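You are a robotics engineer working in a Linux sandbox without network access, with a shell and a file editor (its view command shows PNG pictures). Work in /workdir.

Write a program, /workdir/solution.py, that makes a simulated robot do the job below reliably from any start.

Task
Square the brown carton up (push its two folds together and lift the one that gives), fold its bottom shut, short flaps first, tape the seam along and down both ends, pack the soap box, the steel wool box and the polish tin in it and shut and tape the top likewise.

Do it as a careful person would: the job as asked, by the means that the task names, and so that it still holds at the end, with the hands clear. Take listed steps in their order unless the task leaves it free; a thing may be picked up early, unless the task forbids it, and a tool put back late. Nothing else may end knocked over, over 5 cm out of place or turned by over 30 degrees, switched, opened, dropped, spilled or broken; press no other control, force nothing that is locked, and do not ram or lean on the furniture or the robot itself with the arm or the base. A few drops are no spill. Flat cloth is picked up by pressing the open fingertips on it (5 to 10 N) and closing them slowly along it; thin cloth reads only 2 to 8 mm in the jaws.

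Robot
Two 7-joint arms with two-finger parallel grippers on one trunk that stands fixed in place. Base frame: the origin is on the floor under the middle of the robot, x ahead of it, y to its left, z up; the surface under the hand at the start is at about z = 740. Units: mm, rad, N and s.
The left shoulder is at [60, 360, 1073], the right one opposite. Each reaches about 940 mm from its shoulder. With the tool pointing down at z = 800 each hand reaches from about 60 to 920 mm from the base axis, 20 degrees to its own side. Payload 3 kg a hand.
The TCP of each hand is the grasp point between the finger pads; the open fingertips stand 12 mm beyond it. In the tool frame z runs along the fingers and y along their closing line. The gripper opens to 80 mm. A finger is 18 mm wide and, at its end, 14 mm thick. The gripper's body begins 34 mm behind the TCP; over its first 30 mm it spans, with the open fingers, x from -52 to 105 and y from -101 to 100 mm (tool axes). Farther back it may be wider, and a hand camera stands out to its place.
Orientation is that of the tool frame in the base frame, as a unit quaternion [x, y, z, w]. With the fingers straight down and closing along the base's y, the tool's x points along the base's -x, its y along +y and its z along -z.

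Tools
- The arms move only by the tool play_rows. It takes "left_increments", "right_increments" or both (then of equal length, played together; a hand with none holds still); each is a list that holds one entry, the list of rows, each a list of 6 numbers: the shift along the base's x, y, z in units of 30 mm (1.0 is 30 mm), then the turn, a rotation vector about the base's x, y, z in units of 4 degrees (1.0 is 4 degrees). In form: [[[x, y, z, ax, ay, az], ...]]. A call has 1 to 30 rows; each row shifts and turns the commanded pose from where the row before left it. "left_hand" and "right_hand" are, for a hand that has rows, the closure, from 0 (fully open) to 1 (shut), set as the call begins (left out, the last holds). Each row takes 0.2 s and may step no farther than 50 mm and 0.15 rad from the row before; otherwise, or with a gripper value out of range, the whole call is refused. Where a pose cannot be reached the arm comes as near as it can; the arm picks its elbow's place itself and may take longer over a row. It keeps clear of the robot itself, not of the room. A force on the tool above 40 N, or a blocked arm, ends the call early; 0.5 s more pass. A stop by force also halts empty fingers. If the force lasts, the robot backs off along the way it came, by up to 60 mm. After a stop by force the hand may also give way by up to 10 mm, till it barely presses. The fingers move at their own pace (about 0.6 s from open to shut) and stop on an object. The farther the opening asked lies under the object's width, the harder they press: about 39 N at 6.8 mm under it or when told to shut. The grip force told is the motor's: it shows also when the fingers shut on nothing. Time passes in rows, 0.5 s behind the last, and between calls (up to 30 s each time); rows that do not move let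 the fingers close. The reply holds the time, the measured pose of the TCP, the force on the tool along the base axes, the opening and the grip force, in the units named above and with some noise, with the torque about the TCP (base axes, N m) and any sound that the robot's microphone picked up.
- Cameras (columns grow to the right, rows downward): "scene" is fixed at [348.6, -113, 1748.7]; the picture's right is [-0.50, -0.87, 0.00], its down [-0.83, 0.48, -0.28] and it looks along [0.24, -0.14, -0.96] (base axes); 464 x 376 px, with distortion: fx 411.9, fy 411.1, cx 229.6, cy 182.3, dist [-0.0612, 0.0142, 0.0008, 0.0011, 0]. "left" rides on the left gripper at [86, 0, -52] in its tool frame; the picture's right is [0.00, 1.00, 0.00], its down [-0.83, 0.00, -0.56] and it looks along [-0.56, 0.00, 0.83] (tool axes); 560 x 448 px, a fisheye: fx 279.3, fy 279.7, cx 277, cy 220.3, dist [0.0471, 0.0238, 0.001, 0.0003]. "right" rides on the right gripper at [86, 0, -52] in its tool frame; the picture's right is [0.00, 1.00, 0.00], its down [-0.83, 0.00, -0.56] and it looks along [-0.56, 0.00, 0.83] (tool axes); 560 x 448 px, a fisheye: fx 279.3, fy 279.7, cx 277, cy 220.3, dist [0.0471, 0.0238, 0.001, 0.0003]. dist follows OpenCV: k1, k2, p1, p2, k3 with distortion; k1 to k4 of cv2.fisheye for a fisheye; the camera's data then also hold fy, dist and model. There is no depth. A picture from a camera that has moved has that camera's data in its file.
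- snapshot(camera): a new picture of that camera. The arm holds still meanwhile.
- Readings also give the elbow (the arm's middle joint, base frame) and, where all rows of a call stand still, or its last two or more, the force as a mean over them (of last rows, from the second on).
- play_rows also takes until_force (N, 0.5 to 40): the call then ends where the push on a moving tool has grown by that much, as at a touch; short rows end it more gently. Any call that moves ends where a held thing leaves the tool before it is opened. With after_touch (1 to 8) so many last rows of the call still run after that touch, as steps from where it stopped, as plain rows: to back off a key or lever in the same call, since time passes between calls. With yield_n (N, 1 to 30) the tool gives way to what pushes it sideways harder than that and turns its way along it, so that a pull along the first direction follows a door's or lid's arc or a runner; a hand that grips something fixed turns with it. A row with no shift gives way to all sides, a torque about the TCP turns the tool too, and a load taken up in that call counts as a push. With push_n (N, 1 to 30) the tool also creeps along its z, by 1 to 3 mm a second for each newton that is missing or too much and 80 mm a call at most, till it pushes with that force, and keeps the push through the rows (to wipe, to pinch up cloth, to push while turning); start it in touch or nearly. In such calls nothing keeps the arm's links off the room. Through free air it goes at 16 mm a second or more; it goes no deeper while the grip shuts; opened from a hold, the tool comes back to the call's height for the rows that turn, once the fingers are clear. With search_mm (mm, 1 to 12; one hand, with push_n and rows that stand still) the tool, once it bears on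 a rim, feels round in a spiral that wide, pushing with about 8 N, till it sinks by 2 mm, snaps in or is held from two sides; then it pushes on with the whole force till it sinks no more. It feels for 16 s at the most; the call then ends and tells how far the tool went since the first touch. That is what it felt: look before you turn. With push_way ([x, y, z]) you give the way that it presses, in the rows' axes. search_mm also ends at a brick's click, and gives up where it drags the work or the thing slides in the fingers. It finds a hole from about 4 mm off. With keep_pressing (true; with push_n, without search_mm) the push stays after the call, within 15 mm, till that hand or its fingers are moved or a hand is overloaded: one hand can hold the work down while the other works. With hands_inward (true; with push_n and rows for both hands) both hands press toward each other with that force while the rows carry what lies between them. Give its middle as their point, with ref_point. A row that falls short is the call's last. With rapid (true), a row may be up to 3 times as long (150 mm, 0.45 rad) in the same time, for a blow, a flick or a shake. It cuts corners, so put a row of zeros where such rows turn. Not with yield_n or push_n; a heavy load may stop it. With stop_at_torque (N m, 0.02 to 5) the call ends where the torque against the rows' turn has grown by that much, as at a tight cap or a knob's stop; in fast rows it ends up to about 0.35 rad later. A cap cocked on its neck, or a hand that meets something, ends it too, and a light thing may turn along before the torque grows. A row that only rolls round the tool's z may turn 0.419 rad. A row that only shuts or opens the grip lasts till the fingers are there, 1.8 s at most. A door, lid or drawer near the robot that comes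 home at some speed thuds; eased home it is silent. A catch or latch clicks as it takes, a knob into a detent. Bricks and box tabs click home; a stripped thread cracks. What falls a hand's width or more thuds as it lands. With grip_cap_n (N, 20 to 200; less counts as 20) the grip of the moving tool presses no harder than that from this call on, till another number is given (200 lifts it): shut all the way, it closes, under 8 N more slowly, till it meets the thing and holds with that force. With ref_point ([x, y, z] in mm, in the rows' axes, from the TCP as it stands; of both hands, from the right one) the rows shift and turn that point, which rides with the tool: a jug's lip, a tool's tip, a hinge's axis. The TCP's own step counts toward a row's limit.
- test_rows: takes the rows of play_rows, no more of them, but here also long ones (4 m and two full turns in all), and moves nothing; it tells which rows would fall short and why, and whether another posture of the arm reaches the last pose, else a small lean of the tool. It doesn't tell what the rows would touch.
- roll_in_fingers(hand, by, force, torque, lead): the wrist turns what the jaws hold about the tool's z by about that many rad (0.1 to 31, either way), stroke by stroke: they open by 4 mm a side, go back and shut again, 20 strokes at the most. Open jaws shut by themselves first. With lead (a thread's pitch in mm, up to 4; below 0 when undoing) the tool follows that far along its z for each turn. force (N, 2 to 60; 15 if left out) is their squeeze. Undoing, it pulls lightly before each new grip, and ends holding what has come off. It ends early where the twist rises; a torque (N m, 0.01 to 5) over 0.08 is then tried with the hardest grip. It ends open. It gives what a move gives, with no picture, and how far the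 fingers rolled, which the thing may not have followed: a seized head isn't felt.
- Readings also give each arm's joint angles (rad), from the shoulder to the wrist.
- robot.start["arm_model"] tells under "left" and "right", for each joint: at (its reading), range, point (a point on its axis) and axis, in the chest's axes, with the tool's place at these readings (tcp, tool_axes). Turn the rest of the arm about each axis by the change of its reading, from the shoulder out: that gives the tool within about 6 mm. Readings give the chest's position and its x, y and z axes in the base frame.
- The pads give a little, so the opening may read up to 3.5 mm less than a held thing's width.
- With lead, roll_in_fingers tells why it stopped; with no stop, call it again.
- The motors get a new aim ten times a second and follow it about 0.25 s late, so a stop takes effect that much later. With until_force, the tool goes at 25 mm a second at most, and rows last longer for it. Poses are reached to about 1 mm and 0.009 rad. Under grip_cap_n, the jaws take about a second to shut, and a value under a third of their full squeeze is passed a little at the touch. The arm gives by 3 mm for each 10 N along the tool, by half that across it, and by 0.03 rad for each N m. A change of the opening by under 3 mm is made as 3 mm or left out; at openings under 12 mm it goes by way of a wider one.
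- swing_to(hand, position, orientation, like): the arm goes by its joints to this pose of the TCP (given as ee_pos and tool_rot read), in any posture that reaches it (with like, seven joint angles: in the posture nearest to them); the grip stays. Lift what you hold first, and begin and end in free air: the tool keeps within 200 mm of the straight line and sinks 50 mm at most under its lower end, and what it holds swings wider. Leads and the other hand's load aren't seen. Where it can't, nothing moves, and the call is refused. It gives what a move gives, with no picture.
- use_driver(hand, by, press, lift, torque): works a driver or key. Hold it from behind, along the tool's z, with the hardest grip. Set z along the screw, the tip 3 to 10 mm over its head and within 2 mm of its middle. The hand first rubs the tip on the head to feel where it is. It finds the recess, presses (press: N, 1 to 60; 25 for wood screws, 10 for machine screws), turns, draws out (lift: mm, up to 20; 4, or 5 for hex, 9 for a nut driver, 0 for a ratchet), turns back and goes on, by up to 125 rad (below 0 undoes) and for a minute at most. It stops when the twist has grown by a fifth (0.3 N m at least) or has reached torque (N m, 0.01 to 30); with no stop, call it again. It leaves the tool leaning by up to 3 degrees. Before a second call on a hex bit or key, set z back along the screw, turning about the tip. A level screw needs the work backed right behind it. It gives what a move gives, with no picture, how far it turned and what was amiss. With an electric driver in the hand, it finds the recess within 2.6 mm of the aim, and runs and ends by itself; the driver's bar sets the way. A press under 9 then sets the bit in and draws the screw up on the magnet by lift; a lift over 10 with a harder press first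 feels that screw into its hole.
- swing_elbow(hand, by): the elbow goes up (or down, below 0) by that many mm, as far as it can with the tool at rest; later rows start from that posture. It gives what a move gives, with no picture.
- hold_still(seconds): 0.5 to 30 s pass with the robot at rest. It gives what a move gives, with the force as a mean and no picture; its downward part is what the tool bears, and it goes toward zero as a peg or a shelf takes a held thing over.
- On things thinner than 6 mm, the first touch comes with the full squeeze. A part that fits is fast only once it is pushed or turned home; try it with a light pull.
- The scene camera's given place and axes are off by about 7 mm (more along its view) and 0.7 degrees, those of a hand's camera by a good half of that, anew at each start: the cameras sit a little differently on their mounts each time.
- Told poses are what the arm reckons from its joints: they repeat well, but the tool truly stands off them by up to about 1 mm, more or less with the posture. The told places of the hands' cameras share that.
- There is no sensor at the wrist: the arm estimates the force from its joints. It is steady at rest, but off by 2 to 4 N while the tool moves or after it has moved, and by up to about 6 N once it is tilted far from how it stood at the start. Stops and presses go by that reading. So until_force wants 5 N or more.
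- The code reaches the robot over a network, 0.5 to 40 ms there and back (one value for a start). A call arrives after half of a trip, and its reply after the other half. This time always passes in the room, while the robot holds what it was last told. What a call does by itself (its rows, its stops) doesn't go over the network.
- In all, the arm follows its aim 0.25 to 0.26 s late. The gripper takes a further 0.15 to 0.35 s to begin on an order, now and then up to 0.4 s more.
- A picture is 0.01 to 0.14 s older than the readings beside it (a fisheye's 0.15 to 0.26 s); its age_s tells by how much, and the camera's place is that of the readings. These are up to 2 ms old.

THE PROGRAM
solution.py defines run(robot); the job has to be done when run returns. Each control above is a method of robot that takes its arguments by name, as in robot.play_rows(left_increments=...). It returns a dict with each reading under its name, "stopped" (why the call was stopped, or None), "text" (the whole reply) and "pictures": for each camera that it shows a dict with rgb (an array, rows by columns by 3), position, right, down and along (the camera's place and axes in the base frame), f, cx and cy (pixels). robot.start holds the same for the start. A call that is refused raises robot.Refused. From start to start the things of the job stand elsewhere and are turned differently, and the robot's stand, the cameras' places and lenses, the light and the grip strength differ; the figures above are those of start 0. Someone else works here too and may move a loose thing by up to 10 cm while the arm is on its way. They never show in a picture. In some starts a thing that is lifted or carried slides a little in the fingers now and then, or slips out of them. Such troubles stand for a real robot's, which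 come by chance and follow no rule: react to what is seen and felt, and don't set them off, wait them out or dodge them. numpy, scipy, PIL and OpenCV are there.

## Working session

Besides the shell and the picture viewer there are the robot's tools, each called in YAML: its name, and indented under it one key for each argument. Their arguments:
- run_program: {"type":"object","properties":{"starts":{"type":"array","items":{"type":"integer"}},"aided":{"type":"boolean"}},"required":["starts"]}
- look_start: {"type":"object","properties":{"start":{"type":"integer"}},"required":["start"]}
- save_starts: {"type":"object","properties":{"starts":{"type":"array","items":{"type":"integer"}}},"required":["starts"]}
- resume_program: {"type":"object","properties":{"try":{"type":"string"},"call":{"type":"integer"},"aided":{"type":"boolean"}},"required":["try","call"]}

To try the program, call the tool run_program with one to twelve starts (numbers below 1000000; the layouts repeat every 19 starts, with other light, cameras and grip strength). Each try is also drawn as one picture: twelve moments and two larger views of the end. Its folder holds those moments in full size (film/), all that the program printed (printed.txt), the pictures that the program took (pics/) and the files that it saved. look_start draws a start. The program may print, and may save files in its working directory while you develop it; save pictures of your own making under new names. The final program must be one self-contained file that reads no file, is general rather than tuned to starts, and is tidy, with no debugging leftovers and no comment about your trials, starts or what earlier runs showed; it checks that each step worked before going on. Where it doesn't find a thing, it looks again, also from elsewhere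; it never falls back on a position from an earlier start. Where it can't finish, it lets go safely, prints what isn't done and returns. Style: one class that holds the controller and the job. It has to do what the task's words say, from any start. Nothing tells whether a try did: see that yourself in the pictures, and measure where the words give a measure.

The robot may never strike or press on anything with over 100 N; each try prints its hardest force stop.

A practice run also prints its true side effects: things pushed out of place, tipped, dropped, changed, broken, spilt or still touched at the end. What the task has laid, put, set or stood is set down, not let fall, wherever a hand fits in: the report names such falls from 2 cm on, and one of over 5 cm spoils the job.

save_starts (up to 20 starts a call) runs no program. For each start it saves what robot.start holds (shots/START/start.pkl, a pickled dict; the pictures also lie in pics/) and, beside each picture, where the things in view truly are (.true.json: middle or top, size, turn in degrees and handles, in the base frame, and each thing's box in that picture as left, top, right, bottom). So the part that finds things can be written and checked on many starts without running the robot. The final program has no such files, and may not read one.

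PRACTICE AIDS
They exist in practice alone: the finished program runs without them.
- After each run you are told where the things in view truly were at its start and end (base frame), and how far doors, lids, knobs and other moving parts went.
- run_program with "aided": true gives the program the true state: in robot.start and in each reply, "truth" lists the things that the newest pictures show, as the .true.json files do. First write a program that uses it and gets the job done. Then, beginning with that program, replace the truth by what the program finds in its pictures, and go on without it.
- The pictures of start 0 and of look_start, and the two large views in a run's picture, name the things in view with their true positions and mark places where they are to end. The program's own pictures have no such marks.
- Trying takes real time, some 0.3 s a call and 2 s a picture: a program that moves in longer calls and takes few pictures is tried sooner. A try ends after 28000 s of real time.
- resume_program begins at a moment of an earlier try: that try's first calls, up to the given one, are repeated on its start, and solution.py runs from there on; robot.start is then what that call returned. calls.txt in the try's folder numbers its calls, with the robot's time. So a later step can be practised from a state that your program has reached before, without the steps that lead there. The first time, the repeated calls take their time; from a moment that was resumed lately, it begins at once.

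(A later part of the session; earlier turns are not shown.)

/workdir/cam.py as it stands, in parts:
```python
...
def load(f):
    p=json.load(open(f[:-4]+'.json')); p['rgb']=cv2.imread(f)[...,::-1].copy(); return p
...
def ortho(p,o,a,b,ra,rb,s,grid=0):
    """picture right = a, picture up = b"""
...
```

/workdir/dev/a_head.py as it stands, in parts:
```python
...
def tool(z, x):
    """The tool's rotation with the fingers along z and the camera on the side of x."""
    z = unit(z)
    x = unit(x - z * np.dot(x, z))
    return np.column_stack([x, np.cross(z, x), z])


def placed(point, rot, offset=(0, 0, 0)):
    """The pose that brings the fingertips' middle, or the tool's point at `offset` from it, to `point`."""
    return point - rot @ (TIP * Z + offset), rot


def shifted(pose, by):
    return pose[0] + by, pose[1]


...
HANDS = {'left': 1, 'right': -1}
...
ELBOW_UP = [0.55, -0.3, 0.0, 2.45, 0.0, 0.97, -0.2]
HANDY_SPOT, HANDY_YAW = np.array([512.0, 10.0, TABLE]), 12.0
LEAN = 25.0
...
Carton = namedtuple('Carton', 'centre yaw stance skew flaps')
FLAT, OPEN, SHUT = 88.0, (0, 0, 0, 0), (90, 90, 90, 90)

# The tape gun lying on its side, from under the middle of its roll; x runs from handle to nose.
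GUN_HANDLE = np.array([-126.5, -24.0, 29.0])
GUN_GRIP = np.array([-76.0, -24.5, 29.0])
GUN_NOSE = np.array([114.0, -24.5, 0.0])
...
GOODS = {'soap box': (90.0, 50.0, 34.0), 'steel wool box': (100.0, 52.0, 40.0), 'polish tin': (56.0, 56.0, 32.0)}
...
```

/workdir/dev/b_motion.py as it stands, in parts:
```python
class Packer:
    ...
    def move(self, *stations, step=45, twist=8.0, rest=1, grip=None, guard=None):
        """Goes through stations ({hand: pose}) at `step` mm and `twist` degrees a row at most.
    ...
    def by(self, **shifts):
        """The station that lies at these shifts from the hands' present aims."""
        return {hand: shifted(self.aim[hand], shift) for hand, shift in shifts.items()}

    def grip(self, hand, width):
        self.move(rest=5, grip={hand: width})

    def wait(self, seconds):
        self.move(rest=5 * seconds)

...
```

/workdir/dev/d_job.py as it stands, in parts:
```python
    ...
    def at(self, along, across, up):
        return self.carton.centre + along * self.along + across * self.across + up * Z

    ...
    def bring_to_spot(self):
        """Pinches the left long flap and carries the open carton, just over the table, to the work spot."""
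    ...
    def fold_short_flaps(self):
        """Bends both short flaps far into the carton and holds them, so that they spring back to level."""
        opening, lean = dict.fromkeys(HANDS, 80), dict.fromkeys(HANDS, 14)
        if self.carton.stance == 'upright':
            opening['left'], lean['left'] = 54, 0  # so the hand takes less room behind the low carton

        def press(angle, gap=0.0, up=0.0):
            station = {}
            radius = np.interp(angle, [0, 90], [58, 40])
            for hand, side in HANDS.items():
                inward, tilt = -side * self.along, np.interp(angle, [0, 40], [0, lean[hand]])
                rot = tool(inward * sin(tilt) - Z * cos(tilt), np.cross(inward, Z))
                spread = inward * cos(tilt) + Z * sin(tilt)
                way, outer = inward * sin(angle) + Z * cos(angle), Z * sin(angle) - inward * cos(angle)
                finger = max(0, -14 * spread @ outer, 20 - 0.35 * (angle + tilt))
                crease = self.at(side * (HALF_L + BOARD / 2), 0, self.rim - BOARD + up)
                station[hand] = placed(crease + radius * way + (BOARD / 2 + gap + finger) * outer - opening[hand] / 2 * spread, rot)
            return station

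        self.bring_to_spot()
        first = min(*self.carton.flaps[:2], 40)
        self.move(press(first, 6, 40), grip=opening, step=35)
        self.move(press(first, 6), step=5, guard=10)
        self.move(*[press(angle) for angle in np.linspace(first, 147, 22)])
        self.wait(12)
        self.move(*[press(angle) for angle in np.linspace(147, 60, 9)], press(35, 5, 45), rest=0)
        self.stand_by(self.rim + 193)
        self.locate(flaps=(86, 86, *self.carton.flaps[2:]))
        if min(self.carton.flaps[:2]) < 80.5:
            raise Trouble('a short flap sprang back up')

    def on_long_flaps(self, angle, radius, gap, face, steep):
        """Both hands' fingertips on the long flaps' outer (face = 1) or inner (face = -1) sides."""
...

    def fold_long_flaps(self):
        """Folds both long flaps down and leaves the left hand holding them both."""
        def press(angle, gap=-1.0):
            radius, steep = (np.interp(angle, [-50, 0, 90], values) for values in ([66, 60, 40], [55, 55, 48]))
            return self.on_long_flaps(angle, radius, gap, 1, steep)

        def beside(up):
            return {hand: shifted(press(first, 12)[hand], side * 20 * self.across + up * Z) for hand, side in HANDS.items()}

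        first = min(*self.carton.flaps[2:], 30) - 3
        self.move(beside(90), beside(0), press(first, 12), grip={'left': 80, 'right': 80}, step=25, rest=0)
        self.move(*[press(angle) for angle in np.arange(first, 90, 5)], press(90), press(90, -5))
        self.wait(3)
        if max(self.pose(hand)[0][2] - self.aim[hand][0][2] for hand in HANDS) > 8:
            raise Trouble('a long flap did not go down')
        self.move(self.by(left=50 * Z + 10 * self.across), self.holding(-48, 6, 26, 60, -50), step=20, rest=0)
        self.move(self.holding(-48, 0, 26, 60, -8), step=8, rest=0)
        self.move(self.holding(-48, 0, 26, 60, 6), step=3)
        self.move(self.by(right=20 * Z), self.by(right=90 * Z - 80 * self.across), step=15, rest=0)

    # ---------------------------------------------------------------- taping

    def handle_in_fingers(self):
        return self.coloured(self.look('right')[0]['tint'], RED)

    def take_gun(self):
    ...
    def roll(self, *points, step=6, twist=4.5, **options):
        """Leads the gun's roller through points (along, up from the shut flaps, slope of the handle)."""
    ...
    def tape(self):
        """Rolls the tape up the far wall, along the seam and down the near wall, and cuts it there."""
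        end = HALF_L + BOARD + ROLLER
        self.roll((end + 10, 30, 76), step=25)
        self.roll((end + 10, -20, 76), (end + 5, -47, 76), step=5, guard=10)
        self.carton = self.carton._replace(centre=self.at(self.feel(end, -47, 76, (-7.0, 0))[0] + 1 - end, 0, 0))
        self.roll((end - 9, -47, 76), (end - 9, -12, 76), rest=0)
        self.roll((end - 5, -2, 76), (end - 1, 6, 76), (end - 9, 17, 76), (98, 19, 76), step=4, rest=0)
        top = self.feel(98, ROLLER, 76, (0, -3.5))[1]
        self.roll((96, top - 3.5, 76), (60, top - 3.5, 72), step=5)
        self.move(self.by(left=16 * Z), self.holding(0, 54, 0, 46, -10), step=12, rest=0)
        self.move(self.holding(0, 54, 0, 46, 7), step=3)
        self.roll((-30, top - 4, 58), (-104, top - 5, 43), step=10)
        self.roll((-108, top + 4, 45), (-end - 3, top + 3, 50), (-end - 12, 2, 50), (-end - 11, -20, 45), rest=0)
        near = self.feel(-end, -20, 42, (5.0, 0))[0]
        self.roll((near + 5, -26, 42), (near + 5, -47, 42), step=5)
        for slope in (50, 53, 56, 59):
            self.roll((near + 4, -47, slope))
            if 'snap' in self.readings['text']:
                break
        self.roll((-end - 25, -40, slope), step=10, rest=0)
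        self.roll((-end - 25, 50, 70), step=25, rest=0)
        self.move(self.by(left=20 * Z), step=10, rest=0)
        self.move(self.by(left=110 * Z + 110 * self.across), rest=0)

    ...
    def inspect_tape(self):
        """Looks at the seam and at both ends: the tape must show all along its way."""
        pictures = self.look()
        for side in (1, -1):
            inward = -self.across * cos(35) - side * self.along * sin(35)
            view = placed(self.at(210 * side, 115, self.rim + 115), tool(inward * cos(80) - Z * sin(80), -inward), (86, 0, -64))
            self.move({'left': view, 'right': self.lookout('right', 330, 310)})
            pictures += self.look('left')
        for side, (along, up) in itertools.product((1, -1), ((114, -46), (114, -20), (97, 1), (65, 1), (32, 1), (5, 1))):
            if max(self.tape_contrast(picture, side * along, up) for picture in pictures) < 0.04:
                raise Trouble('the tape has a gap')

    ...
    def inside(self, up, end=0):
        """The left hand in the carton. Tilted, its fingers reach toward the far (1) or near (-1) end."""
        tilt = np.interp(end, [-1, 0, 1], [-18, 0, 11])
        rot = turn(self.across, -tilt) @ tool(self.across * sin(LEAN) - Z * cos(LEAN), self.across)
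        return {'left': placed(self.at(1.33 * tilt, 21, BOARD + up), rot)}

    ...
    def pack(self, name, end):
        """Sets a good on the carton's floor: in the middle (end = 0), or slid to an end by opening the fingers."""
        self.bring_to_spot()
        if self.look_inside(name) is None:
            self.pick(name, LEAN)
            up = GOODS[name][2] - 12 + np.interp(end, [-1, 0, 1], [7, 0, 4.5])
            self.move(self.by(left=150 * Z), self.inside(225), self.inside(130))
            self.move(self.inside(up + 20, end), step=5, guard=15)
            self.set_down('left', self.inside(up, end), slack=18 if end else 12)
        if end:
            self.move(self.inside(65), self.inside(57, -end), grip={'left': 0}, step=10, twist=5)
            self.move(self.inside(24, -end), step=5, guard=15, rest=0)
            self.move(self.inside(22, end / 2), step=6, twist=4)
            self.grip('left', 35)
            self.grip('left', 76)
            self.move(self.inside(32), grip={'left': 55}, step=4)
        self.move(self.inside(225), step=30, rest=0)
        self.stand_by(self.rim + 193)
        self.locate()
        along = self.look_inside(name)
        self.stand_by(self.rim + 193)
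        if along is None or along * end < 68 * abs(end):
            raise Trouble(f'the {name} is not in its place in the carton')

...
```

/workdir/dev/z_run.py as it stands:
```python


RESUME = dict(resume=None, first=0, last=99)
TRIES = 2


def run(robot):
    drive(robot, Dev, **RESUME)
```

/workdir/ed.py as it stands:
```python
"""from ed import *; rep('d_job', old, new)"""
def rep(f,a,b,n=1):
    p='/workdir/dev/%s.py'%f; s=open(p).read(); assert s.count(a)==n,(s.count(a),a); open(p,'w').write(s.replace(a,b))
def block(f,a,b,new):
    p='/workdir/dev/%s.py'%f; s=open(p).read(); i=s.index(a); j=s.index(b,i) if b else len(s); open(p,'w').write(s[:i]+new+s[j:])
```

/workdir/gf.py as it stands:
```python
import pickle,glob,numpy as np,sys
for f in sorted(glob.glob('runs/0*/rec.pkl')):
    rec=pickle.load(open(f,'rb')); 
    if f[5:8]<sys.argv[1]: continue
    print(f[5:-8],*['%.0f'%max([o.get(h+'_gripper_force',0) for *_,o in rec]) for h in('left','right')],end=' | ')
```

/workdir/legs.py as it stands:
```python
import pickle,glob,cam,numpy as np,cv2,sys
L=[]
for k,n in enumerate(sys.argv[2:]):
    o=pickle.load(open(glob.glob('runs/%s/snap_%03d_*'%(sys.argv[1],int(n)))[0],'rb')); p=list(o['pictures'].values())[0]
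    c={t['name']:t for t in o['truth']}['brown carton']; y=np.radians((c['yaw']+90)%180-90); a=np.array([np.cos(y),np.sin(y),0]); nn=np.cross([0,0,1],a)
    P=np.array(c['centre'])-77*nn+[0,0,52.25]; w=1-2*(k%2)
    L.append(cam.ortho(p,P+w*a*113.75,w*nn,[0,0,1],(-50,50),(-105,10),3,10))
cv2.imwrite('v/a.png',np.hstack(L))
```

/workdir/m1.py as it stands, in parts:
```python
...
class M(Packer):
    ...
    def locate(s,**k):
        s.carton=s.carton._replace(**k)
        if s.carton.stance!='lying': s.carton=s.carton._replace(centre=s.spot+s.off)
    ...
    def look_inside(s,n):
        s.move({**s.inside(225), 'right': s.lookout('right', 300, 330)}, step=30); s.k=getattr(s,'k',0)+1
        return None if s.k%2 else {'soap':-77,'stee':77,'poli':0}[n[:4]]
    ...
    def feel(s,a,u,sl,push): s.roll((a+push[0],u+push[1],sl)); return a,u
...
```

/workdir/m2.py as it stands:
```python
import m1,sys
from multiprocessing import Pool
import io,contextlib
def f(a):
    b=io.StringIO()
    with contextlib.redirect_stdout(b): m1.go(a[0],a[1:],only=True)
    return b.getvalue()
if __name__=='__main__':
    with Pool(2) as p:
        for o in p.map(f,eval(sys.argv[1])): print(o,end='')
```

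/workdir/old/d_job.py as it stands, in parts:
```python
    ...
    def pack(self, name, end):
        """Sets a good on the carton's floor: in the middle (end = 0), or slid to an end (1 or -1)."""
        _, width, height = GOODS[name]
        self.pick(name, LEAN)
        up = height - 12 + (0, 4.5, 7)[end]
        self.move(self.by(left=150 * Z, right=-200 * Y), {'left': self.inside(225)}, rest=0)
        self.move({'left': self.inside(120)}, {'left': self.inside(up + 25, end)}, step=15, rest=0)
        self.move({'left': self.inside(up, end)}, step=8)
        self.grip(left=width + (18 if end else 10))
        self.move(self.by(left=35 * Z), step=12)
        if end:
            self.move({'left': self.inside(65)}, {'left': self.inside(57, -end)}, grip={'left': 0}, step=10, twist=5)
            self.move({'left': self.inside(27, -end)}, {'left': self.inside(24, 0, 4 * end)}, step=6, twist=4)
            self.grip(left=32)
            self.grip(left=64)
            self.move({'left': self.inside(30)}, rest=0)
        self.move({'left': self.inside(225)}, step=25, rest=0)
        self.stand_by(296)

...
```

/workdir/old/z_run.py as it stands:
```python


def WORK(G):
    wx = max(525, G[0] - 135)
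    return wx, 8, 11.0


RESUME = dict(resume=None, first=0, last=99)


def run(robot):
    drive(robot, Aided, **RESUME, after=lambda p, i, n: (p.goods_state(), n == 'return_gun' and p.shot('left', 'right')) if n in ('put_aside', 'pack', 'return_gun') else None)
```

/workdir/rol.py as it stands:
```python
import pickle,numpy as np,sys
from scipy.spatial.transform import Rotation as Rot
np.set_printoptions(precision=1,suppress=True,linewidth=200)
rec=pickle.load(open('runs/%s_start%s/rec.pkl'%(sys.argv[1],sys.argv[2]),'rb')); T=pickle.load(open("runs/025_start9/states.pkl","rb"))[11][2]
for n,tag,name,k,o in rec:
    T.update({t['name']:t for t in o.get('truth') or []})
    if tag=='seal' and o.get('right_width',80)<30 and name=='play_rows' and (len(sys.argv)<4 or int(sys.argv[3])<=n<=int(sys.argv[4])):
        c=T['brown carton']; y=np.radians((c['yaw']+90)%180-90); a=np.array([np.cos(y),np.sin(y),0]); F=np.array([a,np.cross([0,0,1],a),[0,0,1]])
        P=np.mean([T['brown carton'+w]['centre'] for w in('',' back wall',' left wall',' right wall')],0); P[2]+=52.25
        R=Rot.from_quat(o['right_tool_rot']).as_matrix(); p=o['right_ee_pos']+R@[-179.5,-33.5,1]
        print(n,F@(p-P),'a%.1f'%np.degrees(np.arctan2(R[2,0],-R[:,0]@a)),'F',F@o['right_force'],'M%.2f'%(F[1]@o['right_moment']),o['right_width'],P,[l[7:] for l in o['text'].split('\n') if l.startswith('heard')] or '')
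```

```bash
cd /workdir && grep -E "PATCH|FAIL" runs/041_start37/log.txt; python3 rol.py 041 37 | grep -E "rip|snap"; ls runs/041_start37/snap*; python3 legs.py 041_start37 $(ls runs/041_start37/snap* | tail -2 | sed -E 's/.*snap_([0-9]+).*/\1/'); python3 - <<'E'
import pickle,glob,cam,numpy as np,cv2
from scipy.spatial.transform import Rotation as Rot
f=sorted(glob.glob('runs/041_start37/snap_*'))[0]; n=int(f.split('_')[-2])
o=pickle.load(open(f,'rb')); p=list(o['pictures'].values())[0]
r=[x[4] for x in pickle.load(open('runs/041_start37/rec.pkl','rb')) if x[0]==n-1][0]
R=Rot.from_quat(r['right_tool_rot']).as_matrix(); c=r['right_ee_pos']+R@[-179.5,-33.5,27]
im=cam.ortho(p,c,-R[:,0],R[:,1],(-130,30),(-40,75),3,20)
a=cv2.imread('v/a.png'); h=min(a.shape[0],im.shape[0]); cv2.imwrite('v/a.png',np.hstack([a[:h],im[:h]]))
E
```

```text
PATCH [127.5 -47. ] 76 0.4 0.7 0.6 0.2 1.1 2.0
PATCH [127.5 -47. ] 66 2.0
PATCH [127.5 -47. ] 58 1.3
PATCH [127.5 -47. ] 50 1.4
PATCH [127.5 -38. ] 50 3.1
PATCH [125.5 -38. ] 58 3.4 3.8 3.9 4.2 3.7 4.6 4.5 4.5 3.8 4.5 4.8 4.8
PATCH [125.5 -15. ] 58 0.8 0.3 0.5 0.8 0.7 2.0 3.0 4.0 4.8['rip']
PATCH [-125.5  -22. ] 27 1.5['rip']
PATCH [-125.5  -38. ] 27 0.8 1.5['rip']
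204 [122.8   0.5 -13.4] a56.9 F [ 4.2  3.  -5.4] M-0.51 22.1 [511.    8.5 918.2] ['rip']
207 [98.8  0.2 14.6] a75.6 F [-0.7  2.1  9.1] M0.22 22.1 [511.    8.8 918.2] ['rip']
208 [61.8  1.5 14.5] a71.4 F [1.5 2.3 2. ] M-0.17 22.1 [511.    8.8 918.2] ['rip, rip']
211 [-102.8   -0.8   11.3] a42.3 F [-0.1  2.   1. ] M-0.43 22.1 [511.    8.5 918.2] ['rip, rip, rip, rip, rip']
214 [-129.5   -0.   -22.5] a27.5 F [-5.1  2.5 -3.5] M0.38 22.1 [511.2   8.5 918.2] ['rip']
218 [-129.     0.4  -39.7] a27.6 F [-4.5  2.1 -5.6] M0.44 22.1 [511.5   8.5 918.2] ['rip']
221 [-122.5    0.6  -38.3] a50.1 F [-4.5  3.2 -5.4] M0.57 22.9 [511.5   8.8 918.2] ['snap']
runs/041_start37/snap_159_left.pkl
runs/041_start37/snap_228_left.pkl
runs/041_start37/snap_230_left.pkl
```

View /workdir/v/a.png

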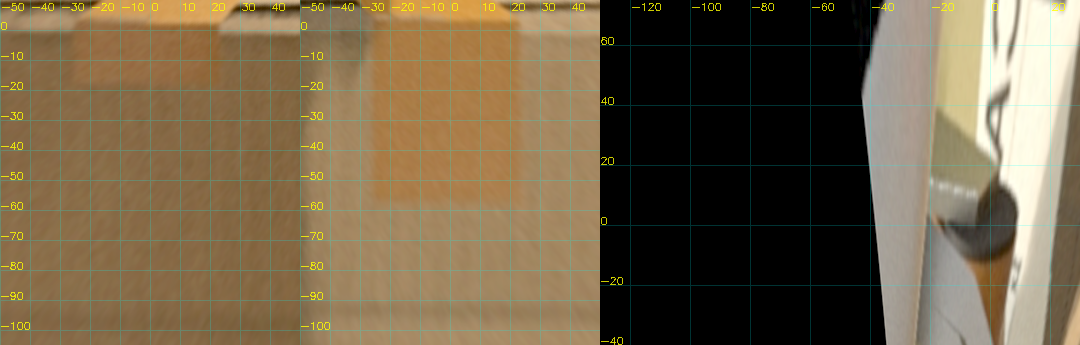

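```bash
cd /workdir && for r in 031 035 037; do python3 gf.py $r; done; echo; python3 - <<'E'
import pickle,glob,cam,numpy as np,cv2
o=pickle.load(open('runs/038_start37/snap_155_right.pkl','rb')); a=list(o['pictures'].values())[0]['rgb'][...,::-1]
o=pickle.load(open('runs/038_start37/snap_147_right.pkl','rb')); b=list(o['pictures'].values())[0]['rgb'][...,::-1]
im=np.hstack([a[200:448,130:430],b[200:448,300:560]]); im=(255*(im/255.)**0.55).astype(np.uint8)
cv2.imwrite('v/a.png',cv2.resize(im,None,fx=2,fy=2,interpolation=cv2.INTER_CUBIC))
E
```

```text
031_start0 39 40 | 031_start11 38 38 | 031_start18 33 33 | 031_start7 39 40 | 032_start11 38 0 | 032_start18 32 1 | 032_start3 23 0 | 032_start7 39 0 | 033_start11 38 0 | 033_start18 32 0 | 033_start3 23 0 | 033_start7 39 0 | 034_start11 38 1 | 034_start18 32 0 | 034_start3 24 0 | 034_start7 40 1 | 035_start11 38 0 | 035_start18 32 0 | 035_start3 23 0 | 035_start7 40 0 | 036_start18 32 33 | 037_start22 34 35 | 037_start26 32 32 | 037_start30 29 29 | 037_start37 21 20 | 038_start26 33 33 | 038_start3 23 24 | 038_start30 29 29 | 038_start37 20 20 | 039_start37 0 21 | 040_start37 0 21 | 041_start37 0 21 | 035_start11 38 0 | 035_start18 32 0 | 035_start3 23 0 | 035_start7 40 0 | 036_start18 32 33 | 037_start22 34 35 | 037_start26 32 32 | 037_start30 29 29 | 037_start37 21 20 | 038_start26 33 33 | 038_start3 23 24 | 038_start30 29 29 | 038_start37 20 20 | 039_start37 0 21 | 040_start37 0 21 | 041_start37 0 21 | 037_start22 34 35 | 037_start26 32 32 | 037_start30 29 29 | 037_start37 21 20 | 038_start26 33 33 | 038_start3 23 24 | 038_start30 29 29 | 038_start37 20 20 | 039_start37 0 21 | 040_start37 0 21 | 041_start37 0 21 | 
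```

View /workdir/v/a.png

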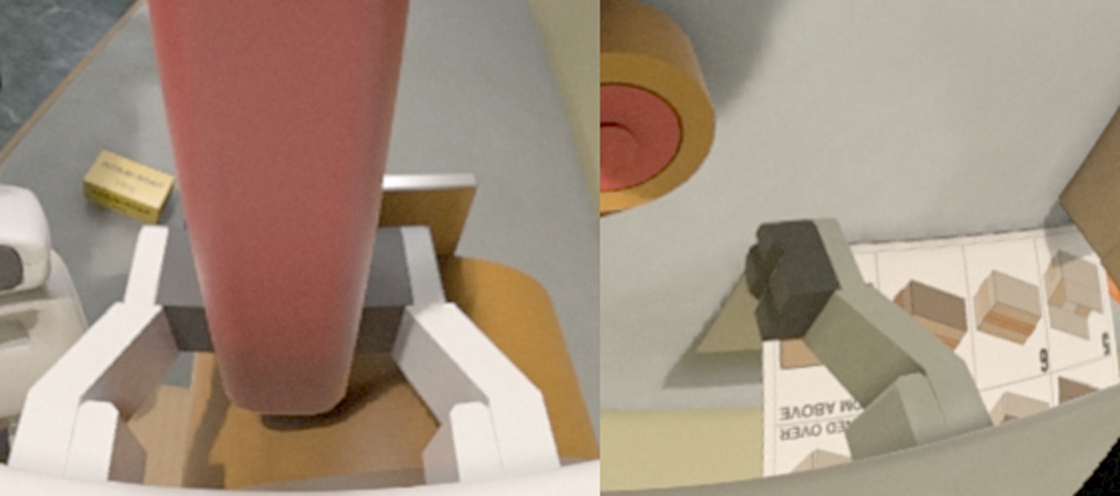

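```bash
cd /workdir && grep -E "j[0-9]" runs/041_start37/log.txt | sed -E 's/.*(@[0-9]+).*(j[0-9]:[0-9.]+).*/\1 \2/' | tr '\n' ' '; python3 rol.py 041 37 212 221 | cut -c1-70
python3 - <<'E'
from ed import *
rep('a_head','GUN_GRIP = np.array([-76.0, -24.5, 29.0])','GUN_GRIP = np.array([-72.5, -24.5, 29.0])')
rep('d_job','''        self.roll((end - 9, -47, 76), (end - 9, -12, 76), rest=0)
        self.roll((end - 5, -2, 76), (end - 1, 6, 76), (end - 9, 17, 76), (98, 19, 76), step=4, rest=0)
''','''        self.roll((end - 9, -47, 77), rest=3)
        self.roll((end - 10, -30, 74), (end - 10, -12, 68), step=4, rest=0)
        self.roll((end - 5, -2, 68), (end - 1, 6, 70), (end - 9, 17, 74), (98, 19, 76), step=4, rest=0)
''')
rep('d_job','''        near = self.feel(-end, -20, 42, (5.0, 0))[0]
        self.roll((near + 5, -26, 42), (near + 5, -47, 42), step=5)
''','''        self.roll((-end - 5, -23, 30), rest=0)
        near = self.feel(-end, -23, 28, (3.5, 0))[0]
        self.roll((near + 4, -27, 28), (near + 4.5, -47, 28), step=4, rest=2)
''')
rep('d_job','''((114, -46), (114, -20), (97, 1), (65, 1), (32, 1), (5, 1))):''','''((114, -48), (114, -29), (114, -11), *((k, 1) for k in range(5, 110, 19)))):''')
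rep('d_job','''            self.move(self.inside(24, -end), step=5, guard=15, rest=0)''','''            self.move(self.inside(height - 2, -end), step=5, guard=15, rest=0)''')
rep('d_job','''            up = GOODS[name][2] - 12 +''','''            up = height - 12 +''')
rep('d_job','''        self.bring_to_spot()
        if self.look_inside(name) is None:''','''        height = GOODS[name][2]
        self.bring_to_spot()
        if self.look_inside(name) is None:''')
rep('d_job','slack=18 if end else 12','slack=18 if end else 9')
rep('d_job','''        opening, lean = dict.fromkeys(HANDS, 80), dict.fromkeys(HANDS, 14)
        if self.carton.stance == 'upright':
            opening['left'], lean['left'] = 54, 0  # so the hand takes less room behind the low carton
''','''        opening, lean, deepest = dict.fromkeys(HANDS, 80), dict.fromkeys(HANDS, 14), 147
        if self.carton.stance == 'upright':
            opening['left'], lean['left'] = 54, 0  # so the hand takes less room behind the low carton
            deepest = 134  # the goods are in the way
''')
rep('d_job','np.linspace(first, 147, 22)','np.linspace(first, deepest, 22)')
rep('d_job','np.linspace(147, 60, 9)','np.linspace(deepest, 60, 9)')
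rep('d_job','''        self.locate(flaps=(86, 86, *self.carton.flaps[2:]))
        if min(self.carton.flaps[:2]) < 80.5:''','''        self.locate(flaps=(SET * deepest, SET * deepest, *self.carton.flaps[2:]))
        if min(self.carton.flaps[:2]) < SET * deepest - 5.5:''')
rep('d_job','so that they spring back to level.','so that they spring back about level.')
rep('a_head','''FLAT, OPEN, SHUT = 88.0, (0, 0, 0, 0), (90, 90, 90, 90)
''','''FLAT, OPEN, SHUT = 88.0, (0, 0, 0, 0), (90, 90, 90, 90)
SET = 0.585  # the share of a bend that a flap keeps
''')
block('d_job','    def fold_long_flaps','        self.wait(3)\n','''    def fold_long_flaps(self):
        """Folds both long flaps down and leaves the left hand holding them both."""
        def press(angle, gap=-1.0, hands=HANDS):
            radius, steep = (np.interp(angle, [-50, 0, 90], values) for values in ([66, 60, 40], [55, 55, 48]))
            return {hand: self.on_long_flaps(angle, radius, gap, 1, steep)[hand] for hand in hands}

        def start(hand):
            first = min(self.carton.flaps[2 if hand == 'left' else 3], 30) - 3
            outside = press(first, 12)[hand]
            self.move(*[{hand: shifted(outside, HANDS[hand] * out * self.across + up * Z)} for out, up in ((20, 90), (20, 0), (0, 0))],
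                      step=25, rest=0)
            self.move(*[press(angle, hands=[hand]) for angle in np.arange(first, 42, 5)], rest=0)

        if self.carton.stance == 'upright':
            # The short flaps still stand up a little and would jam the long ones: the right hand holds them down.
            level = placed(self.at(0, -40, self.rim - 2), tool(-Z, -self.across))
            self.move({'right': shifted(level, 110 * Z)}, {'right': shifted(level, 35 * Z)}, step=30)
            self.move({'right': level}, step=5, guard=10)
            start('left')
            self.move(self.by(right=120 * Z), step=25, rest=0)
        else:
            start('left')
        start('right')
        self.move(*[press(angle) for angle in range(45, 91, 5)], press(90, -5))
''')
E
sed -i 's/^TRIES = 2/TRIES = 3/' dev/z_run.py; cat m1.py | head -80
```

```text
@211 j4:0.17 @212 j4:0.10 @213 j4:0.00 @214 j4:0.02 @215 j4:0.00 @216 j4:0.02 @217 j4:0.03 @218 j4:0.03 @219 j4:0.02 @220 j4:0.13 @221 j4:0.18 @222 j4:0.10 212 [-137.1    0.1  -20.3] a45.1 F [ 0.8  2.8 -5.6] M0.32 22.1 [511.2 
213 [-133.4    0.2  -22. ] a27.0 F [ 0.2  2.8 -3.2] M0.16 22.1 [511.2 
214 [-129.5   -0.   -22.5] a27.5 F [-5.1  2.5 -3.5] M0.38 22.1 [511.2 
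215 [-133.2    0.3  -21.9] a27.1 F [ 0.4  3.  -4.8] M0.14 22.1 [511.2 
216 [-133.7   -0.   -37.6] a27.1 F [-1.1  2.3 -4. ] M0.14 22.1 [511.5 
217 [-129.2    0.3  -38.7] a27.5 F [-4.5  3.2 -5.2] M0.38 22.1 [511.5 
218 [-129.     0.4  -39.7] a27.6 F [-4.5  2.1 -5.6] M0.44 22.1 [511.5 
219 [-133.2    0.1  -37.9] a27.0 F [-0.1  2.6 -5.7] M0.19 22.1 [511.5 
220 [-124.2    0.5  -38.9] a42.4 F [-4.6  2.5 -4.6] M0.61 22.6 [511.5 
221 [-122.5    0.6  -38.3] a50.1 F [-4.5  3.2 -5.4] M0.57 22.9 [511.5 
import sys,numpy as np,mock,lay
src=''.join(open(f'dev/{f}.py').read() for f in open('parts').read().split()); exec(src)
FOOT=dict(enumerate([750,860,880,690,850,695,810,870,870,790,800,895,840,820,800,850,880,825,665]))
class M(Packer):
    def survey(s):
        T=s.T; f=lambda n:(np.array([*T[n]['centre'][:2],740.]),T[n]['yaw'])
        s.stand_by(350, aside=170, inward=0, ahead=-60); s.move({'left': s.lookout('left', 350, 380, 0, -40), 'right': s.lookout('right', 350, 310, 0, -40)})
        s.places={n:f(n) for n in GOODS}; G,y=f('red tape gun'); roll=G+turn(Z,y)@[38,7.5,0]; c,cy=f('brown carton')
        s.places.update({'tape roll':(roll,0),'gun handle':(roll+turn(Z,y)@(GUN_HANDLE*[1,1,0]),y),'flat carton':(c+75*heading(cy),cy)})
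        e=G[0]-241; s.spot=np.maximum(HANDY_SPOT,(e+110)*X); s.flat_spot=np.maximum(s.spot-75*Y,[e+154.5,roll[1]+375,0]); y=s.flat_spot[1]+416
        s.aside={n:np.array([max(G[0]-190,436)+110*(k%2),y+120*(k//2)+60*(k%2),740.]) for k,n in enumerate(GOODS)}
    def width(s,h): return 22 if h=='right' else 52
    def find(s,n,h): pass
    def look(s,*a): return []
    def fit(s,p,m,g,sp): return g
    def locate(s,**k):
        s.carton=s.carton._replace(**k)
        if s.carton.stance!='lying': s.carton=s.carton._replace(centre=s.spot+s.off)
    def handle_in_fingers(s): return np.ones(3,bool)
    def look_inside(s,n):
        s.move({**s.inside(225), 'right': s.lookout('right', 300, 330)}, step=30); s.k=getattr(s,'k',0)+1
        return None if s.k%2 else {'soap':-77,'stee':77,'poli':0}[n[:4]]
    def inspect_tape(s):
        s.look=lambda *a:[0]; s.tape_contrast=lambda *a:1; Packer.inspect_tape(s)
    def feel(s,a,u,sl,push): s.roll((a+push[0],u+push[1],sl)); return a,u
def go(i,off=(0,0),only=False,last=99,quiet=False):
    r=mock.Mock(i); m=M(r); m.T=lay.layout(i); m.off=np.r_[off,0]; G=np.array(m.T['red tape gun']['centre'],float)
    r.obst={'gun':(G,turn(Z,10),np.array([153,63,29])),'leaf':(np.array([FOOT[i]+67,G[1]+370,873]),turn(Y,27),np.array([2,260,149])),'cloth':(np.array([G[0]+189,G[1]+766,775]),np.eye(3),np.array([90,100,36])),'wall':(np.array([500,G[1]-275,1000]),np.eye(3),np.array([1000,100,1000]))}
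    for k,(_,f,*a) in enumerate(m.steps()):
        if k>last: break
        r.tag='%d %s'%(k,f.__name__[:12]); f(*a)
    if not quiet: print('==',i,m.spot,off,'t',int(r.t),'calls',r.calls); r.report(only)
    return r
```

```bash
cd /workdir && python3 - <<'E'
from ed import *
rep('d_job','''        self.roll((-end - 5, -23, 30), rest=0)
        near = self.feel(-end, -23, 28, (3.5, 0))[0]
        self.roll((near + 4, -27, 28), (near + 4.5, -47, 28), step=4, rest=2)
''','''        near = self.feel(-end, -23, 30, (3.5, 0))[0]
        self.roll((near + 4, -27, 30), (near + 4.5, -47, 30), step=4, rest=2)
''')
rep('d_job','(-end - 12, 2, 50), (-end - 11, -20, 45), rest=0)','(-end - 12, 2, 50), (-end - 10, -21, 42), rest=0)')
E
python3 m2.py "[(18,0,0),(3,0,0)]"; sed -i 's/TABLE\]), 12.0/TABLE]), 15.0/' dev/a_head.py; python3 m2.py "[(18,0,0),(3,0,0)]"
```

```text
== 18 [498.  10. 740.] (0, 0) t 731 calls 308
! 3 put_aside      t  48 L 0.11 j4 R 0.59 j4 err 0/0 arms  254 l7/wrist    ymin -503 elbow z  59 lbar   dq 0.67l obs 164 cloth/lbar
! 7 fold_short_f   t 176 L 0.64 j4 R 0.44 j4 err 0/0 arms   55 bar/bar     ymin -533 elbow z 159 lbar   dq 0.18l obs   1 leaf/lbar
! 8 seal           t 229 L 0.40 j4 R 0.07 j4 err 1/0 arms   29 block/roll  ymin -659 bar   z  -3 rroll  dq 0.53l obs  44 leaf/rroll
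! 15 seal          t 592 L 0.28 j4 R 0.10 j4 err 0/0 arms   29 block/roll  ymin -659 bar   z  -3 rroll  dq 0.31l obs  23 leaf/rroll
== 3 [498.  10. 740.] (0, 0) t 726 calls 308
! 3 put_aside      t  48 L 0.29 j4 R 0.59 j4 err 0/0 arms  260 fore/bar    ymin -503 elbow z  59 lbar   dq 0.72l obs  -3 cloth/lbar
! 8 seal           t 227 L 0.40 j4 R 0.07 j4 err 1/0 arms   29 block/roll  ymin -609 bar   z  -3 rroll  dq 0.53l obs  52 wall/rbar
! 15 seal          t 589 L 0.28 j4 R 0.10 j4 err 0/0 arms   29 block/roll  ymin -609 bar   z  -3 rroll  dq 0.31l obs  45 leaf/rroll
== 18 [498.  10. 740.] (0, 0) t 731 calls 308
! 3 put_aside      t  48 L 0.11 j4 R 0.59 j4 err 0/0 arms  254 l7/wrist    ymin -503 elbow z  59 lbar   dq 0.67l obs 164 cloth/lbar
! 7 fold_short_f   t 176 L 0.64 j4 R 0.42 j4 err 0/0 arms   55 bar/bar     ymin -533 elbow z 159 lbar   dq 0.15l obs   3 leaf/lbar
! 8 seal           t 229 L 0.37 j4 R 0.09 j4 err 0/0 arms   29 block/roll  ymin -659 bar   z  -3 rroll  dq 0.60l obs  46 leaf/rroll
== 3 [498.  10. 740.] (0, 0) t 727 calls 308
! 3 put_aside      t  48 L 0.29 j4 R 0.59 j4 err 0/0 arms  260 fore/bar    ymin -503 elbow z  59 lbar   dq 0.72l obs  -3 cloth/lbar
! 8 seal           t 227 L 0.37 j4 R 0.09 j4 err 0/0 arms   29 block/roll  ymin -609 bar   z  -3 rroll  dq 0.60l obs  52 wall/rbar
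```

```bash
cd /workdir && ./rs - 0 99
```

```text
(no output)
```

run_program:
  starts: [37,30,5,1]
  aided: true

```text
start 37: the program ran to its end; ended at 493 s after 244 calls; force stops 1, the hardest at 43 N; side effects: none; picture: runs/042_start37/film.png
truly, at the start (base frame, mm): brown carton middle [421.0, -222.0, 742.0], turned -76.0 degrees; soap box middle [525.0, 120.0, 757.0], turned -98.0 degrees; brown carton inside top [378.0, -232.0, 818.0], turned -76.0 degrees; steel wool box middle [493.0, -12.0, 760.0], turned -25.0 degrees; polish tin middle [338.0, 95.0, 756.0], turned 177.0 degrees; brown carton back wall middle [457.0, -367.0, 751.0], turned to 178.0 degrees (shut 90.0, open 0.0); brown carton back bottom flap middle [370.0, -388.0, 751.0], turned to 0.0 degrees (shut 90.0, open 0.0); brown carton back top flap middle [543.0, -346.0, 751.0], turned to 0.0 degrees (shut 90.0, open 0.0); brown carton left wall middle [413.0, -187.0, 748.0], turned to 2.0 degrees (shut 90.0, open 0.0); brown carton front bottom flap middle [335.0, -243.0, 742.0], turned to 0.0 degrees (shut 90.0, open 0.0); brown carton front top flap middle [507.0, -201.0, 742.0], turned to 0.0 degrees (shut 90.0, open 0.0); brown carton left bottom flap middle [330.0, -208.0, 748.0], turned to 0.0 degrees (shut 90.0, open 0.0); brown carton left top flap middle [495.0, -167.0, 748.0], turned to 0.0 degrees (shut 90.0, open 0.0); red tape gun middle [524.0, -536.0, 769.0], turned 10.0 degrees
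truly, at the end (base frame, mm): brown carton middle [495.0, -13.0, 866.0], turned -150.0 degrees; soap box middle [438.0, 354.0, 757.0], turned 0.0 degrees; brown carton inside top [534.0, -79.0, 911.0], turned -150.0 degrees; steel wool box middle [562.0, 354.0, 760.0], turned 0.0 degrees; polish tin middle [681.0, 366.0, 756.0], turned -143.0 degrees; brown carton right bottom flap middle [470.0, -117.0, 913.0], turned to 90.0 degrees (shut 90.0, open 0.0); brown carton front bottom flap middle [514.0, -46.0, 917.0], turned to 90.3 degrees (shut 90.0, open 0.0); brown carton back bottom flap middle [553.0, -113.0, 917.0], turned to 90.1 degrees (shut 90.0, open 0.0); brown carton right wall middle [437.0, -136.0, 866.0], turned to 89.8 degrees (shut 90.0, open 0.0); brown carton left bottom flap middle [597.0, -42.0, 913.0], turned to 90.0 degrees (shut 90.0, open 0.0); brown carton back wall middle [572.0, -146.0, 866.0], turned to 90.2 degrees (shut 90.0, open 0.0); brown carton right top flap middle [437.0, -136.0, 782.0], turned to 0.0 degrees (shut 90.0, open 0.0); brown carton left wall middle [630.0, -23.0, 866.0], turned to 89.8 degrees (shut 90.0, open 0.0); brown carton front top flap middle [495.0, -14.0, 778.0], turned to 1.1 degrees (shut 90.0, open 0.0); carton leaflet middle [780.0, -136.0, 873.0], turned -85.0 degrees
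truly, parts that move: brown carton back wall turns from 90 (shut) to 0 (open) degrees: 178 at the start, 45 to 178 on the way, 90.2 at the end; brown carton back bottom flap turns from 90 (shut) to 0 (open) degrees: 0 at the start, 0 to 90.3 on the way, 90.1 at the end; brown carton back top flap turns from 90 (shut) to 0 (open) degrees: 0 at the start, -0.4 to 3.6 on the way, 1.3 at the end; brown carton left wall turns from 90 (shut) to 0 (open) degrees: 2 at the start, 2 to 135 on the way, 89.8 at the end; brown carton front bottom flap turns from 90 (shut) to 0 (open) degrees: 0 at the start, -1.9 to 90.3 on the way, 90.3 at the end; brown carton front top flap turns from 90 (shut) to 0 (open) degrees: 0 at the start, -2.3 to 1.7 on the way, 1.1 at the end; brown carton left bottom flap turns from 90 (shut) to 0 (open) degrees: 0 at the start, 0 to 142.5 on the way, 90 at the end; brown carton left top flap turns from 90 (shut) to 0 (open) degrees: 0 at the start, 0 to 0.3 on the way, 0.2 at the end

start 30: the program ran to its end; ended at 909 s after 471 calls; force stops 0; side effects: none; picture: runs/042_start30/film.png
truly, at the start (base frame, mm): brown carton middle [660.0, -5.0, 742.0], turned -90.0 degrees; soap box middle [705.0, 173.0, 757.0], turned 142.0 degrees; brown carton inside top [615.0, -5.0, 818.0], turned -90.0 degrees; steel wool box middle [642.0, 293.0, 760.0], turned 139.0 degrees; polish tin middle [545.0, 182.0, 756.0], turned 101.0 degrees; brown carton back bottom flap middle [571.0, -155.0, 751.0], turned to 0.0 degrees (shut 90.0, open 0.0); brown carton back wall middle [660.0, -155.0, 751.0], turned to 178.0 degrees (shut 90.0, open 0.0); brown carton left bottom flap middle [575.0, 30.0, 748.0], turned to 0.0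 degrees (shut 90.0, open 0.0); brown carton left wall middle [660.0, 30.0, 748.0], turned to 2.0 degrees (shut 90.0, open 0.0); brown carton front bottom flap middle [571.0, -5.0, 742.0], turned to 0.0 degrees (shut 90.0, open 0.0); brown carton back top flap middle [749.0, -155.0, 751.0], turned to 0.0 degrees (shut 90.0, open 0.0); brown carton left top flap middle [745.0, 30.0, 748.0], turned to 0.0 degrees (shut 90.0, open 0.0); brown carton front top flap middle [749.0, -5.0, 742.0], turned to 0.0 degrees (shut 90.0, open 0.0); red tape gun middle [724.0, -386.0, 769.0], turned 10.0 degrees
truly, at the end (base frame, mm): brown carton middle [553.0, 77.0, 792.0], turned 17.0 degrees; brown carton left top flap middle [505.0, -17.0, 839.0], turned to 90.0 degrees (shut 90.0, open 0.0); brown carton front top flap middle [564.0, 41.0, 843.0], turned to 90.3 degrees (shut 90.0, open 0.0); brown carton back top flap middle [588.0, -33.0, 843.0], turned to 90.2 degrees (shut 90.0, open 0.0); brown carton left wall middle [469.0, -29.0, 792.0], turned to 89.3 degrees (shut 90.0, open 0.0); brown carton back wall middle [599.0, -69.0, 792.0], turned to 90.7 degrees (shut 90.0, open 0.0); brown carton right top flap middle [646.0, 25.0, 839.0], turned to 90.0 degrees (shut 90.0, open 0.0); brown carton right wall middle [683.0, 37.0, 792.0], turned to 89.3 degrees (shut 90.0, open 0.0); red tape gun middle [725.0, -383.0, 769.0], turned 13.0 degrees
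truly, parts that move: brown carton back bottom flap turns from 90 (shut) to 0 (open) degrees: 0 at the start, 0 to 90.3 on the way, 90 at the end; brown carton back wall turns from 90 (shut) to 0 (open) degrees: 178 at the start, 45 to 178 on the way, 90.7 at the end; brown carton left bottom flap turns from 90 (shut) to 0 (open) degrees: 0 at the start, 0 to 143.7 on the way, 89.7 at the end; brown carton left wall turns from 90 (shut) to 0 (open) degrees: 2 at the start, 2 to 135 on the way, 89.3 at the end; brown carton front bottom flap turns from 90 (shut) to 0 (open) degrees: 0 at the start, -1.9 to 90.3 on the way, 90 at the end; brown carton back top flap turns from 90 (shut) to 0 (open) degrees: 0 at the start, -72.1 to 90.3 on the way, 90.2 at the end; brown carton left top flap turns from 90 (shut) to 0 (open) degrees: 0 at the start, -4.2 to 130.9 on the way, 90 at the end; brown carton front top flap turns from 90 (shut) to 0 (open) degrees: 0 at the start, -72.4 to 90.3 on the way, 90.3 at the end

start 5: the program ran to its end; ended at 331 s after 179 calls; force stops 1, the hardest at 40 N; side effects: none; picture: runs/042_start5/film.png
truly, at the start (base frame, mm): brown carton middle [458.0, -188.0, 742.0], turned -66.0 degrees; soap box middle [558.0, 33.0, 757.0], turned -25.0 degrees; brown carton inside top [417.0, -206.0, 818.0], turned -66.0 degrees; steel wool box middle [405.0, 148.0, 760.0], turned 173.0 degrees; polish tin middle [668.0, 81.0, 756.0], turned -11.0 degrees; brown carton back wall middle [518.0, -325.0, 751.0], turned to 178.0 degrees (shut 90.0, open 0.0); brown carton back bottom flap middle [437.0, -361.0, 751.0], turned to 0.0 degrees (shut 90.0, open 0.0); orange cloth middle [763.0, 230.0, 766.0],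 its own corners [[837.0, 193.0, 743.0], [753.0, 278.0, 743.0], [665.0, 285.0, 743.0], [762.0, 106.0, 743.0]], 28% lying open; brown carton front bottom flap middle [376.0, -224.0, 742.0], turned to 0.0 degrees (shut 90.0, open 0.0); brown carton left wall middle [444.0, -156.0, 748.0], turned to 2.0 degrees (shut 90.0, open 0.0); brown carton left bottom flap middle [366.0, -190.0, 748.0], turned to 0.0 degrees (shut 90.0, open 0.0); brown carton back top flap middle [600.0, -289.0, 751.0], turned to 0.0 degrees (shut 90.0, open 0.0); brown carton front top flap middle [539.0, -152.0, 742.0], turned to 0.0 degrees (shut 90.0, open 0.0); brown carton left top flap middle [521.0, -122.0, 748.0], turned to 0.0 degrees (shut 90.0, open 0.0); carton leaflet middle [781.0, -222.0, 873.0], turned -89.0 degrees; red tape gun middle [574.0, -536.0, 769.0], turned 10.0 degrees
truly, at the end (base frame, mm): brown carton middle [523.0, -26.0, 866.0], turned -165.0 degrees; soap box middle [443.0, 353.0, 757.0], turned 0.0 degrees; brown carton inside top [543.0, -100.0, 911.0], turned -165.0 degrees; steel wool box middle [567.0, 353.0, 760.0], turned 180.0 degrees; polish tin middle [699.0, 370.0, 756.0], turned 42.0 degrees; brown carton right bottom flap middle [470.0, -121.0, 914.0], turned to 88.5 degrees (shut 90.0, open 0.0); brown carton front bottom flap middle [527.0, -42.0, 952.0], turned to 24.5 degrees (shut 90.0, open 0.0); brown carton back bottom flap middle [550.0, -147.0, 941.0], turned to 51.9 degrees (shut 90.0, open 0.0); brown carton right wall middle [433.0, -130.0, 866.0], turned to 88.0 degrees (shut 90.0, open 0.0); brown carton left bottom flap middle [611.0, -81.0, 915.0], turned to 87.3 degrees (shut 90.0, open 0.0); brown carton back wall middle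 [558.0, -176.0, 866.0], turned to 92.0 degrees (shut 90.0, open 0.0); brown carton right top flap middle [432.0, -130.0, 782.0], turned to -0.0 degrees (shut 90.0, open 0.0); brown carton left wall middle [649.0, -72.0, 866.0], turned to 88.0 degrees (shut 90.0, open 0.0); brown carton back top flap middle [558.0, -175.0, 778.0], turned to 1.2 degrees (shut 90.0, open 0.0); brown carton front top flap middle [523.0, -26.0, 778.0], turned to 0.2 degrees (shut 90.0, open 0.0); brown carton left top flap middle [649.0, -72.0, 782.0], turned to -0.0 degrees (shut 90.0, open 0.0)
truly, parts that move: brown carton back wall turns from 90 (shut) to 0 (open) degrees: 178 at the start, 45 to 178 on the way, 92 at the end; brown carton back bottom flap turns from 90 (shut) to 0 (open) degrees: 0 at the start, 0 to 90.3 on the way, 51.9 at the end; brown carton front bottom flap turns from 90 (shut) to 0 (open) degrees: 0 at the start, -1.9 to 46.6 on the way, 24.5 at the end; brown carton left wall turns from 90 (shut) to 0 (open) degrees: 2 at the start, 2 to 135 on the way, 88 at the end; brown carton left bottom flap turns from 90 (shut) to 0 (open) degrees: 0 at the start, 0 to 142.3 on the way, 87.3 at the end; brown carton back top flap turns from 90 (shut) to 0 (open) degrees: 0 at the start, 0 to 2.6 on the way, 1.2 at the end; brown carton front top flap turns from 90 (shut) to 0 (open) degrees: 0 at the start, -2 to 1.8 on the way, 0.2 at the end; brown carton left top flap turns from 90 (shut) to 0 (open) degrees: 0 at the start, 0 to 0 on the way, -0 at the end

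start 1: the program ran to its end; ended at 88 s after 67 calls; force stops 0; side effects: stock soap was dropped, not set down; soap box was let fall 6 cm into its place; picture: runs/042_start1/film.png
truly, at the start (base frame, mm): brown carton middle [638.0, -104.0, 742.0], turned -111.0 degrees; soap box middle [642.0, 129.0, 757.0], turned 114.0 degrees; brown carton inside top [596.0, -88.0, 818.0], turned -111.0 degrees; steel wool box middle [500.0, 129.0, 760.0], turned -99.0 degrees; polish tin middle [532.0, 297.0, 756.0], turned -150.0 degrees; brown carton back wall middle [585.0, -244.0, 751.0], turned to 178.0 degrees (shut 90.0, open 0.0); brown carton back top flap middle [668.0, -276.0, 751.0], turned to 0.0 degrees (shut 90.0, open 0.0); brown carton back bottom flap middle [502.0, -212.0, 751.0], turned to 0.0 degrees (shut 90.0, open 0.0); brown carton left wall middle [650.0, -71.0, 748.0], turned to 2.0 degrees (shut 90.0, open 0.0); brown carton front top flap middle [721.0, -135.0, 742.0], turned to 0.0 degrees (shut 90.0, open 0.0); brown carton front bottom flap middle [555.0, -72.0, 742.0], turned to 0.0 degrees (shut 90.0, open 0.0); brown carton left top flap middle [730.0, -101.0, 748.0], turned to 0.0 degrees (shut 90.0, open 0.0); brown carton left bottom flap middle [571.0, -41.0, 748.0], turned to 0.0 degrees (shut 90.0, open 0.0); red tape gun middle [674.0, -436.0, 769.0], turned 10.0 degrees; carton leaflet middle [959.0, -167.0, 873.0], turned -88.0 degrees; orange cloth middle [863.0, 330.0, 766.0], its own corners [[937.0, 293.0, 743.0], [854.0, 377.0, 743.0], [766.0, 385.0, 743.0], [862.0, 206.0, 743.0]], 28% lying open
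truly, at the end (base frame, mm): brown carton middle [638.0, -104.0, 742.0], turned -111.0 degrees; soap box middle [571.0, 270.0, 776.0], turned 140.0 degrees; brown carton inside top [596.0, -88.0, 818.0], turned -111.0 degrees; steel wool box middle [500.0, 129.0, 760.0], turned -99.0 degrees; polish tin middle [524.0, 300.0, 756.0], turned -146.0 degrees; brown carton back bottom flap middle [502.0, -212.0, 751.0], turned to 0.0 degrees (shut 90.0, open 0.0); brown carton back wall middle [585.0, -244.0, 751.0], turned to 178.0 degrees (shut 90.0, open 0.0); brown carton back top flap middle [668.0, -276.0, 751.0], turned to 0.0 degrees (shut 90.0, open 0.0); red tape gun middle [674.0, -436.0, 769.0], turned 10.0 degrees; brown carton front bottom flap middle [555.0, -72.0, 742.0], turned to 0.0 degrees (shut 90.0, open 0.0)
truly, parts that move: brown carton back wall turns from 90 (shut) to 0 (open) degrees: 178 at the start, 178 to 178 on the way, 178 at the end; brown carton back top flap turns from 90 (shut) to 0 (open) degrees: 0 at the start, 0 to 0 on the way, 0 at the end; brown carton back bottom flap turns from 90 (shut) to 0 (open) degrees: 0 at the start, 0 to 0 on the way, 0 at the end; brown carton left wall turns from 90 (shut) to 0 (open) degrees: 2 at the start, 2 to 2 on the way, 2 at the end; brown carton front top flap turns from 90 (shut) to 0 (open) degrees: 0 at the start, 0 to 0 on the way, 0 at the end; brown carton front bottom flap turns from 90 (shut) to 0 (open) degrees: 0 at the start, 0 to 0 on the way, 0 at the end; brown carton left top flap turns from 90 (shut) to 0 (open) degrees: 0 at the start, 0 to 0 on the way, 0 at the end; brown carton left bottom flap turns from 90 (shut) to 0 (open) degrees: 0 at the start, 0 to 0 on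 the way, 0 at the end
```

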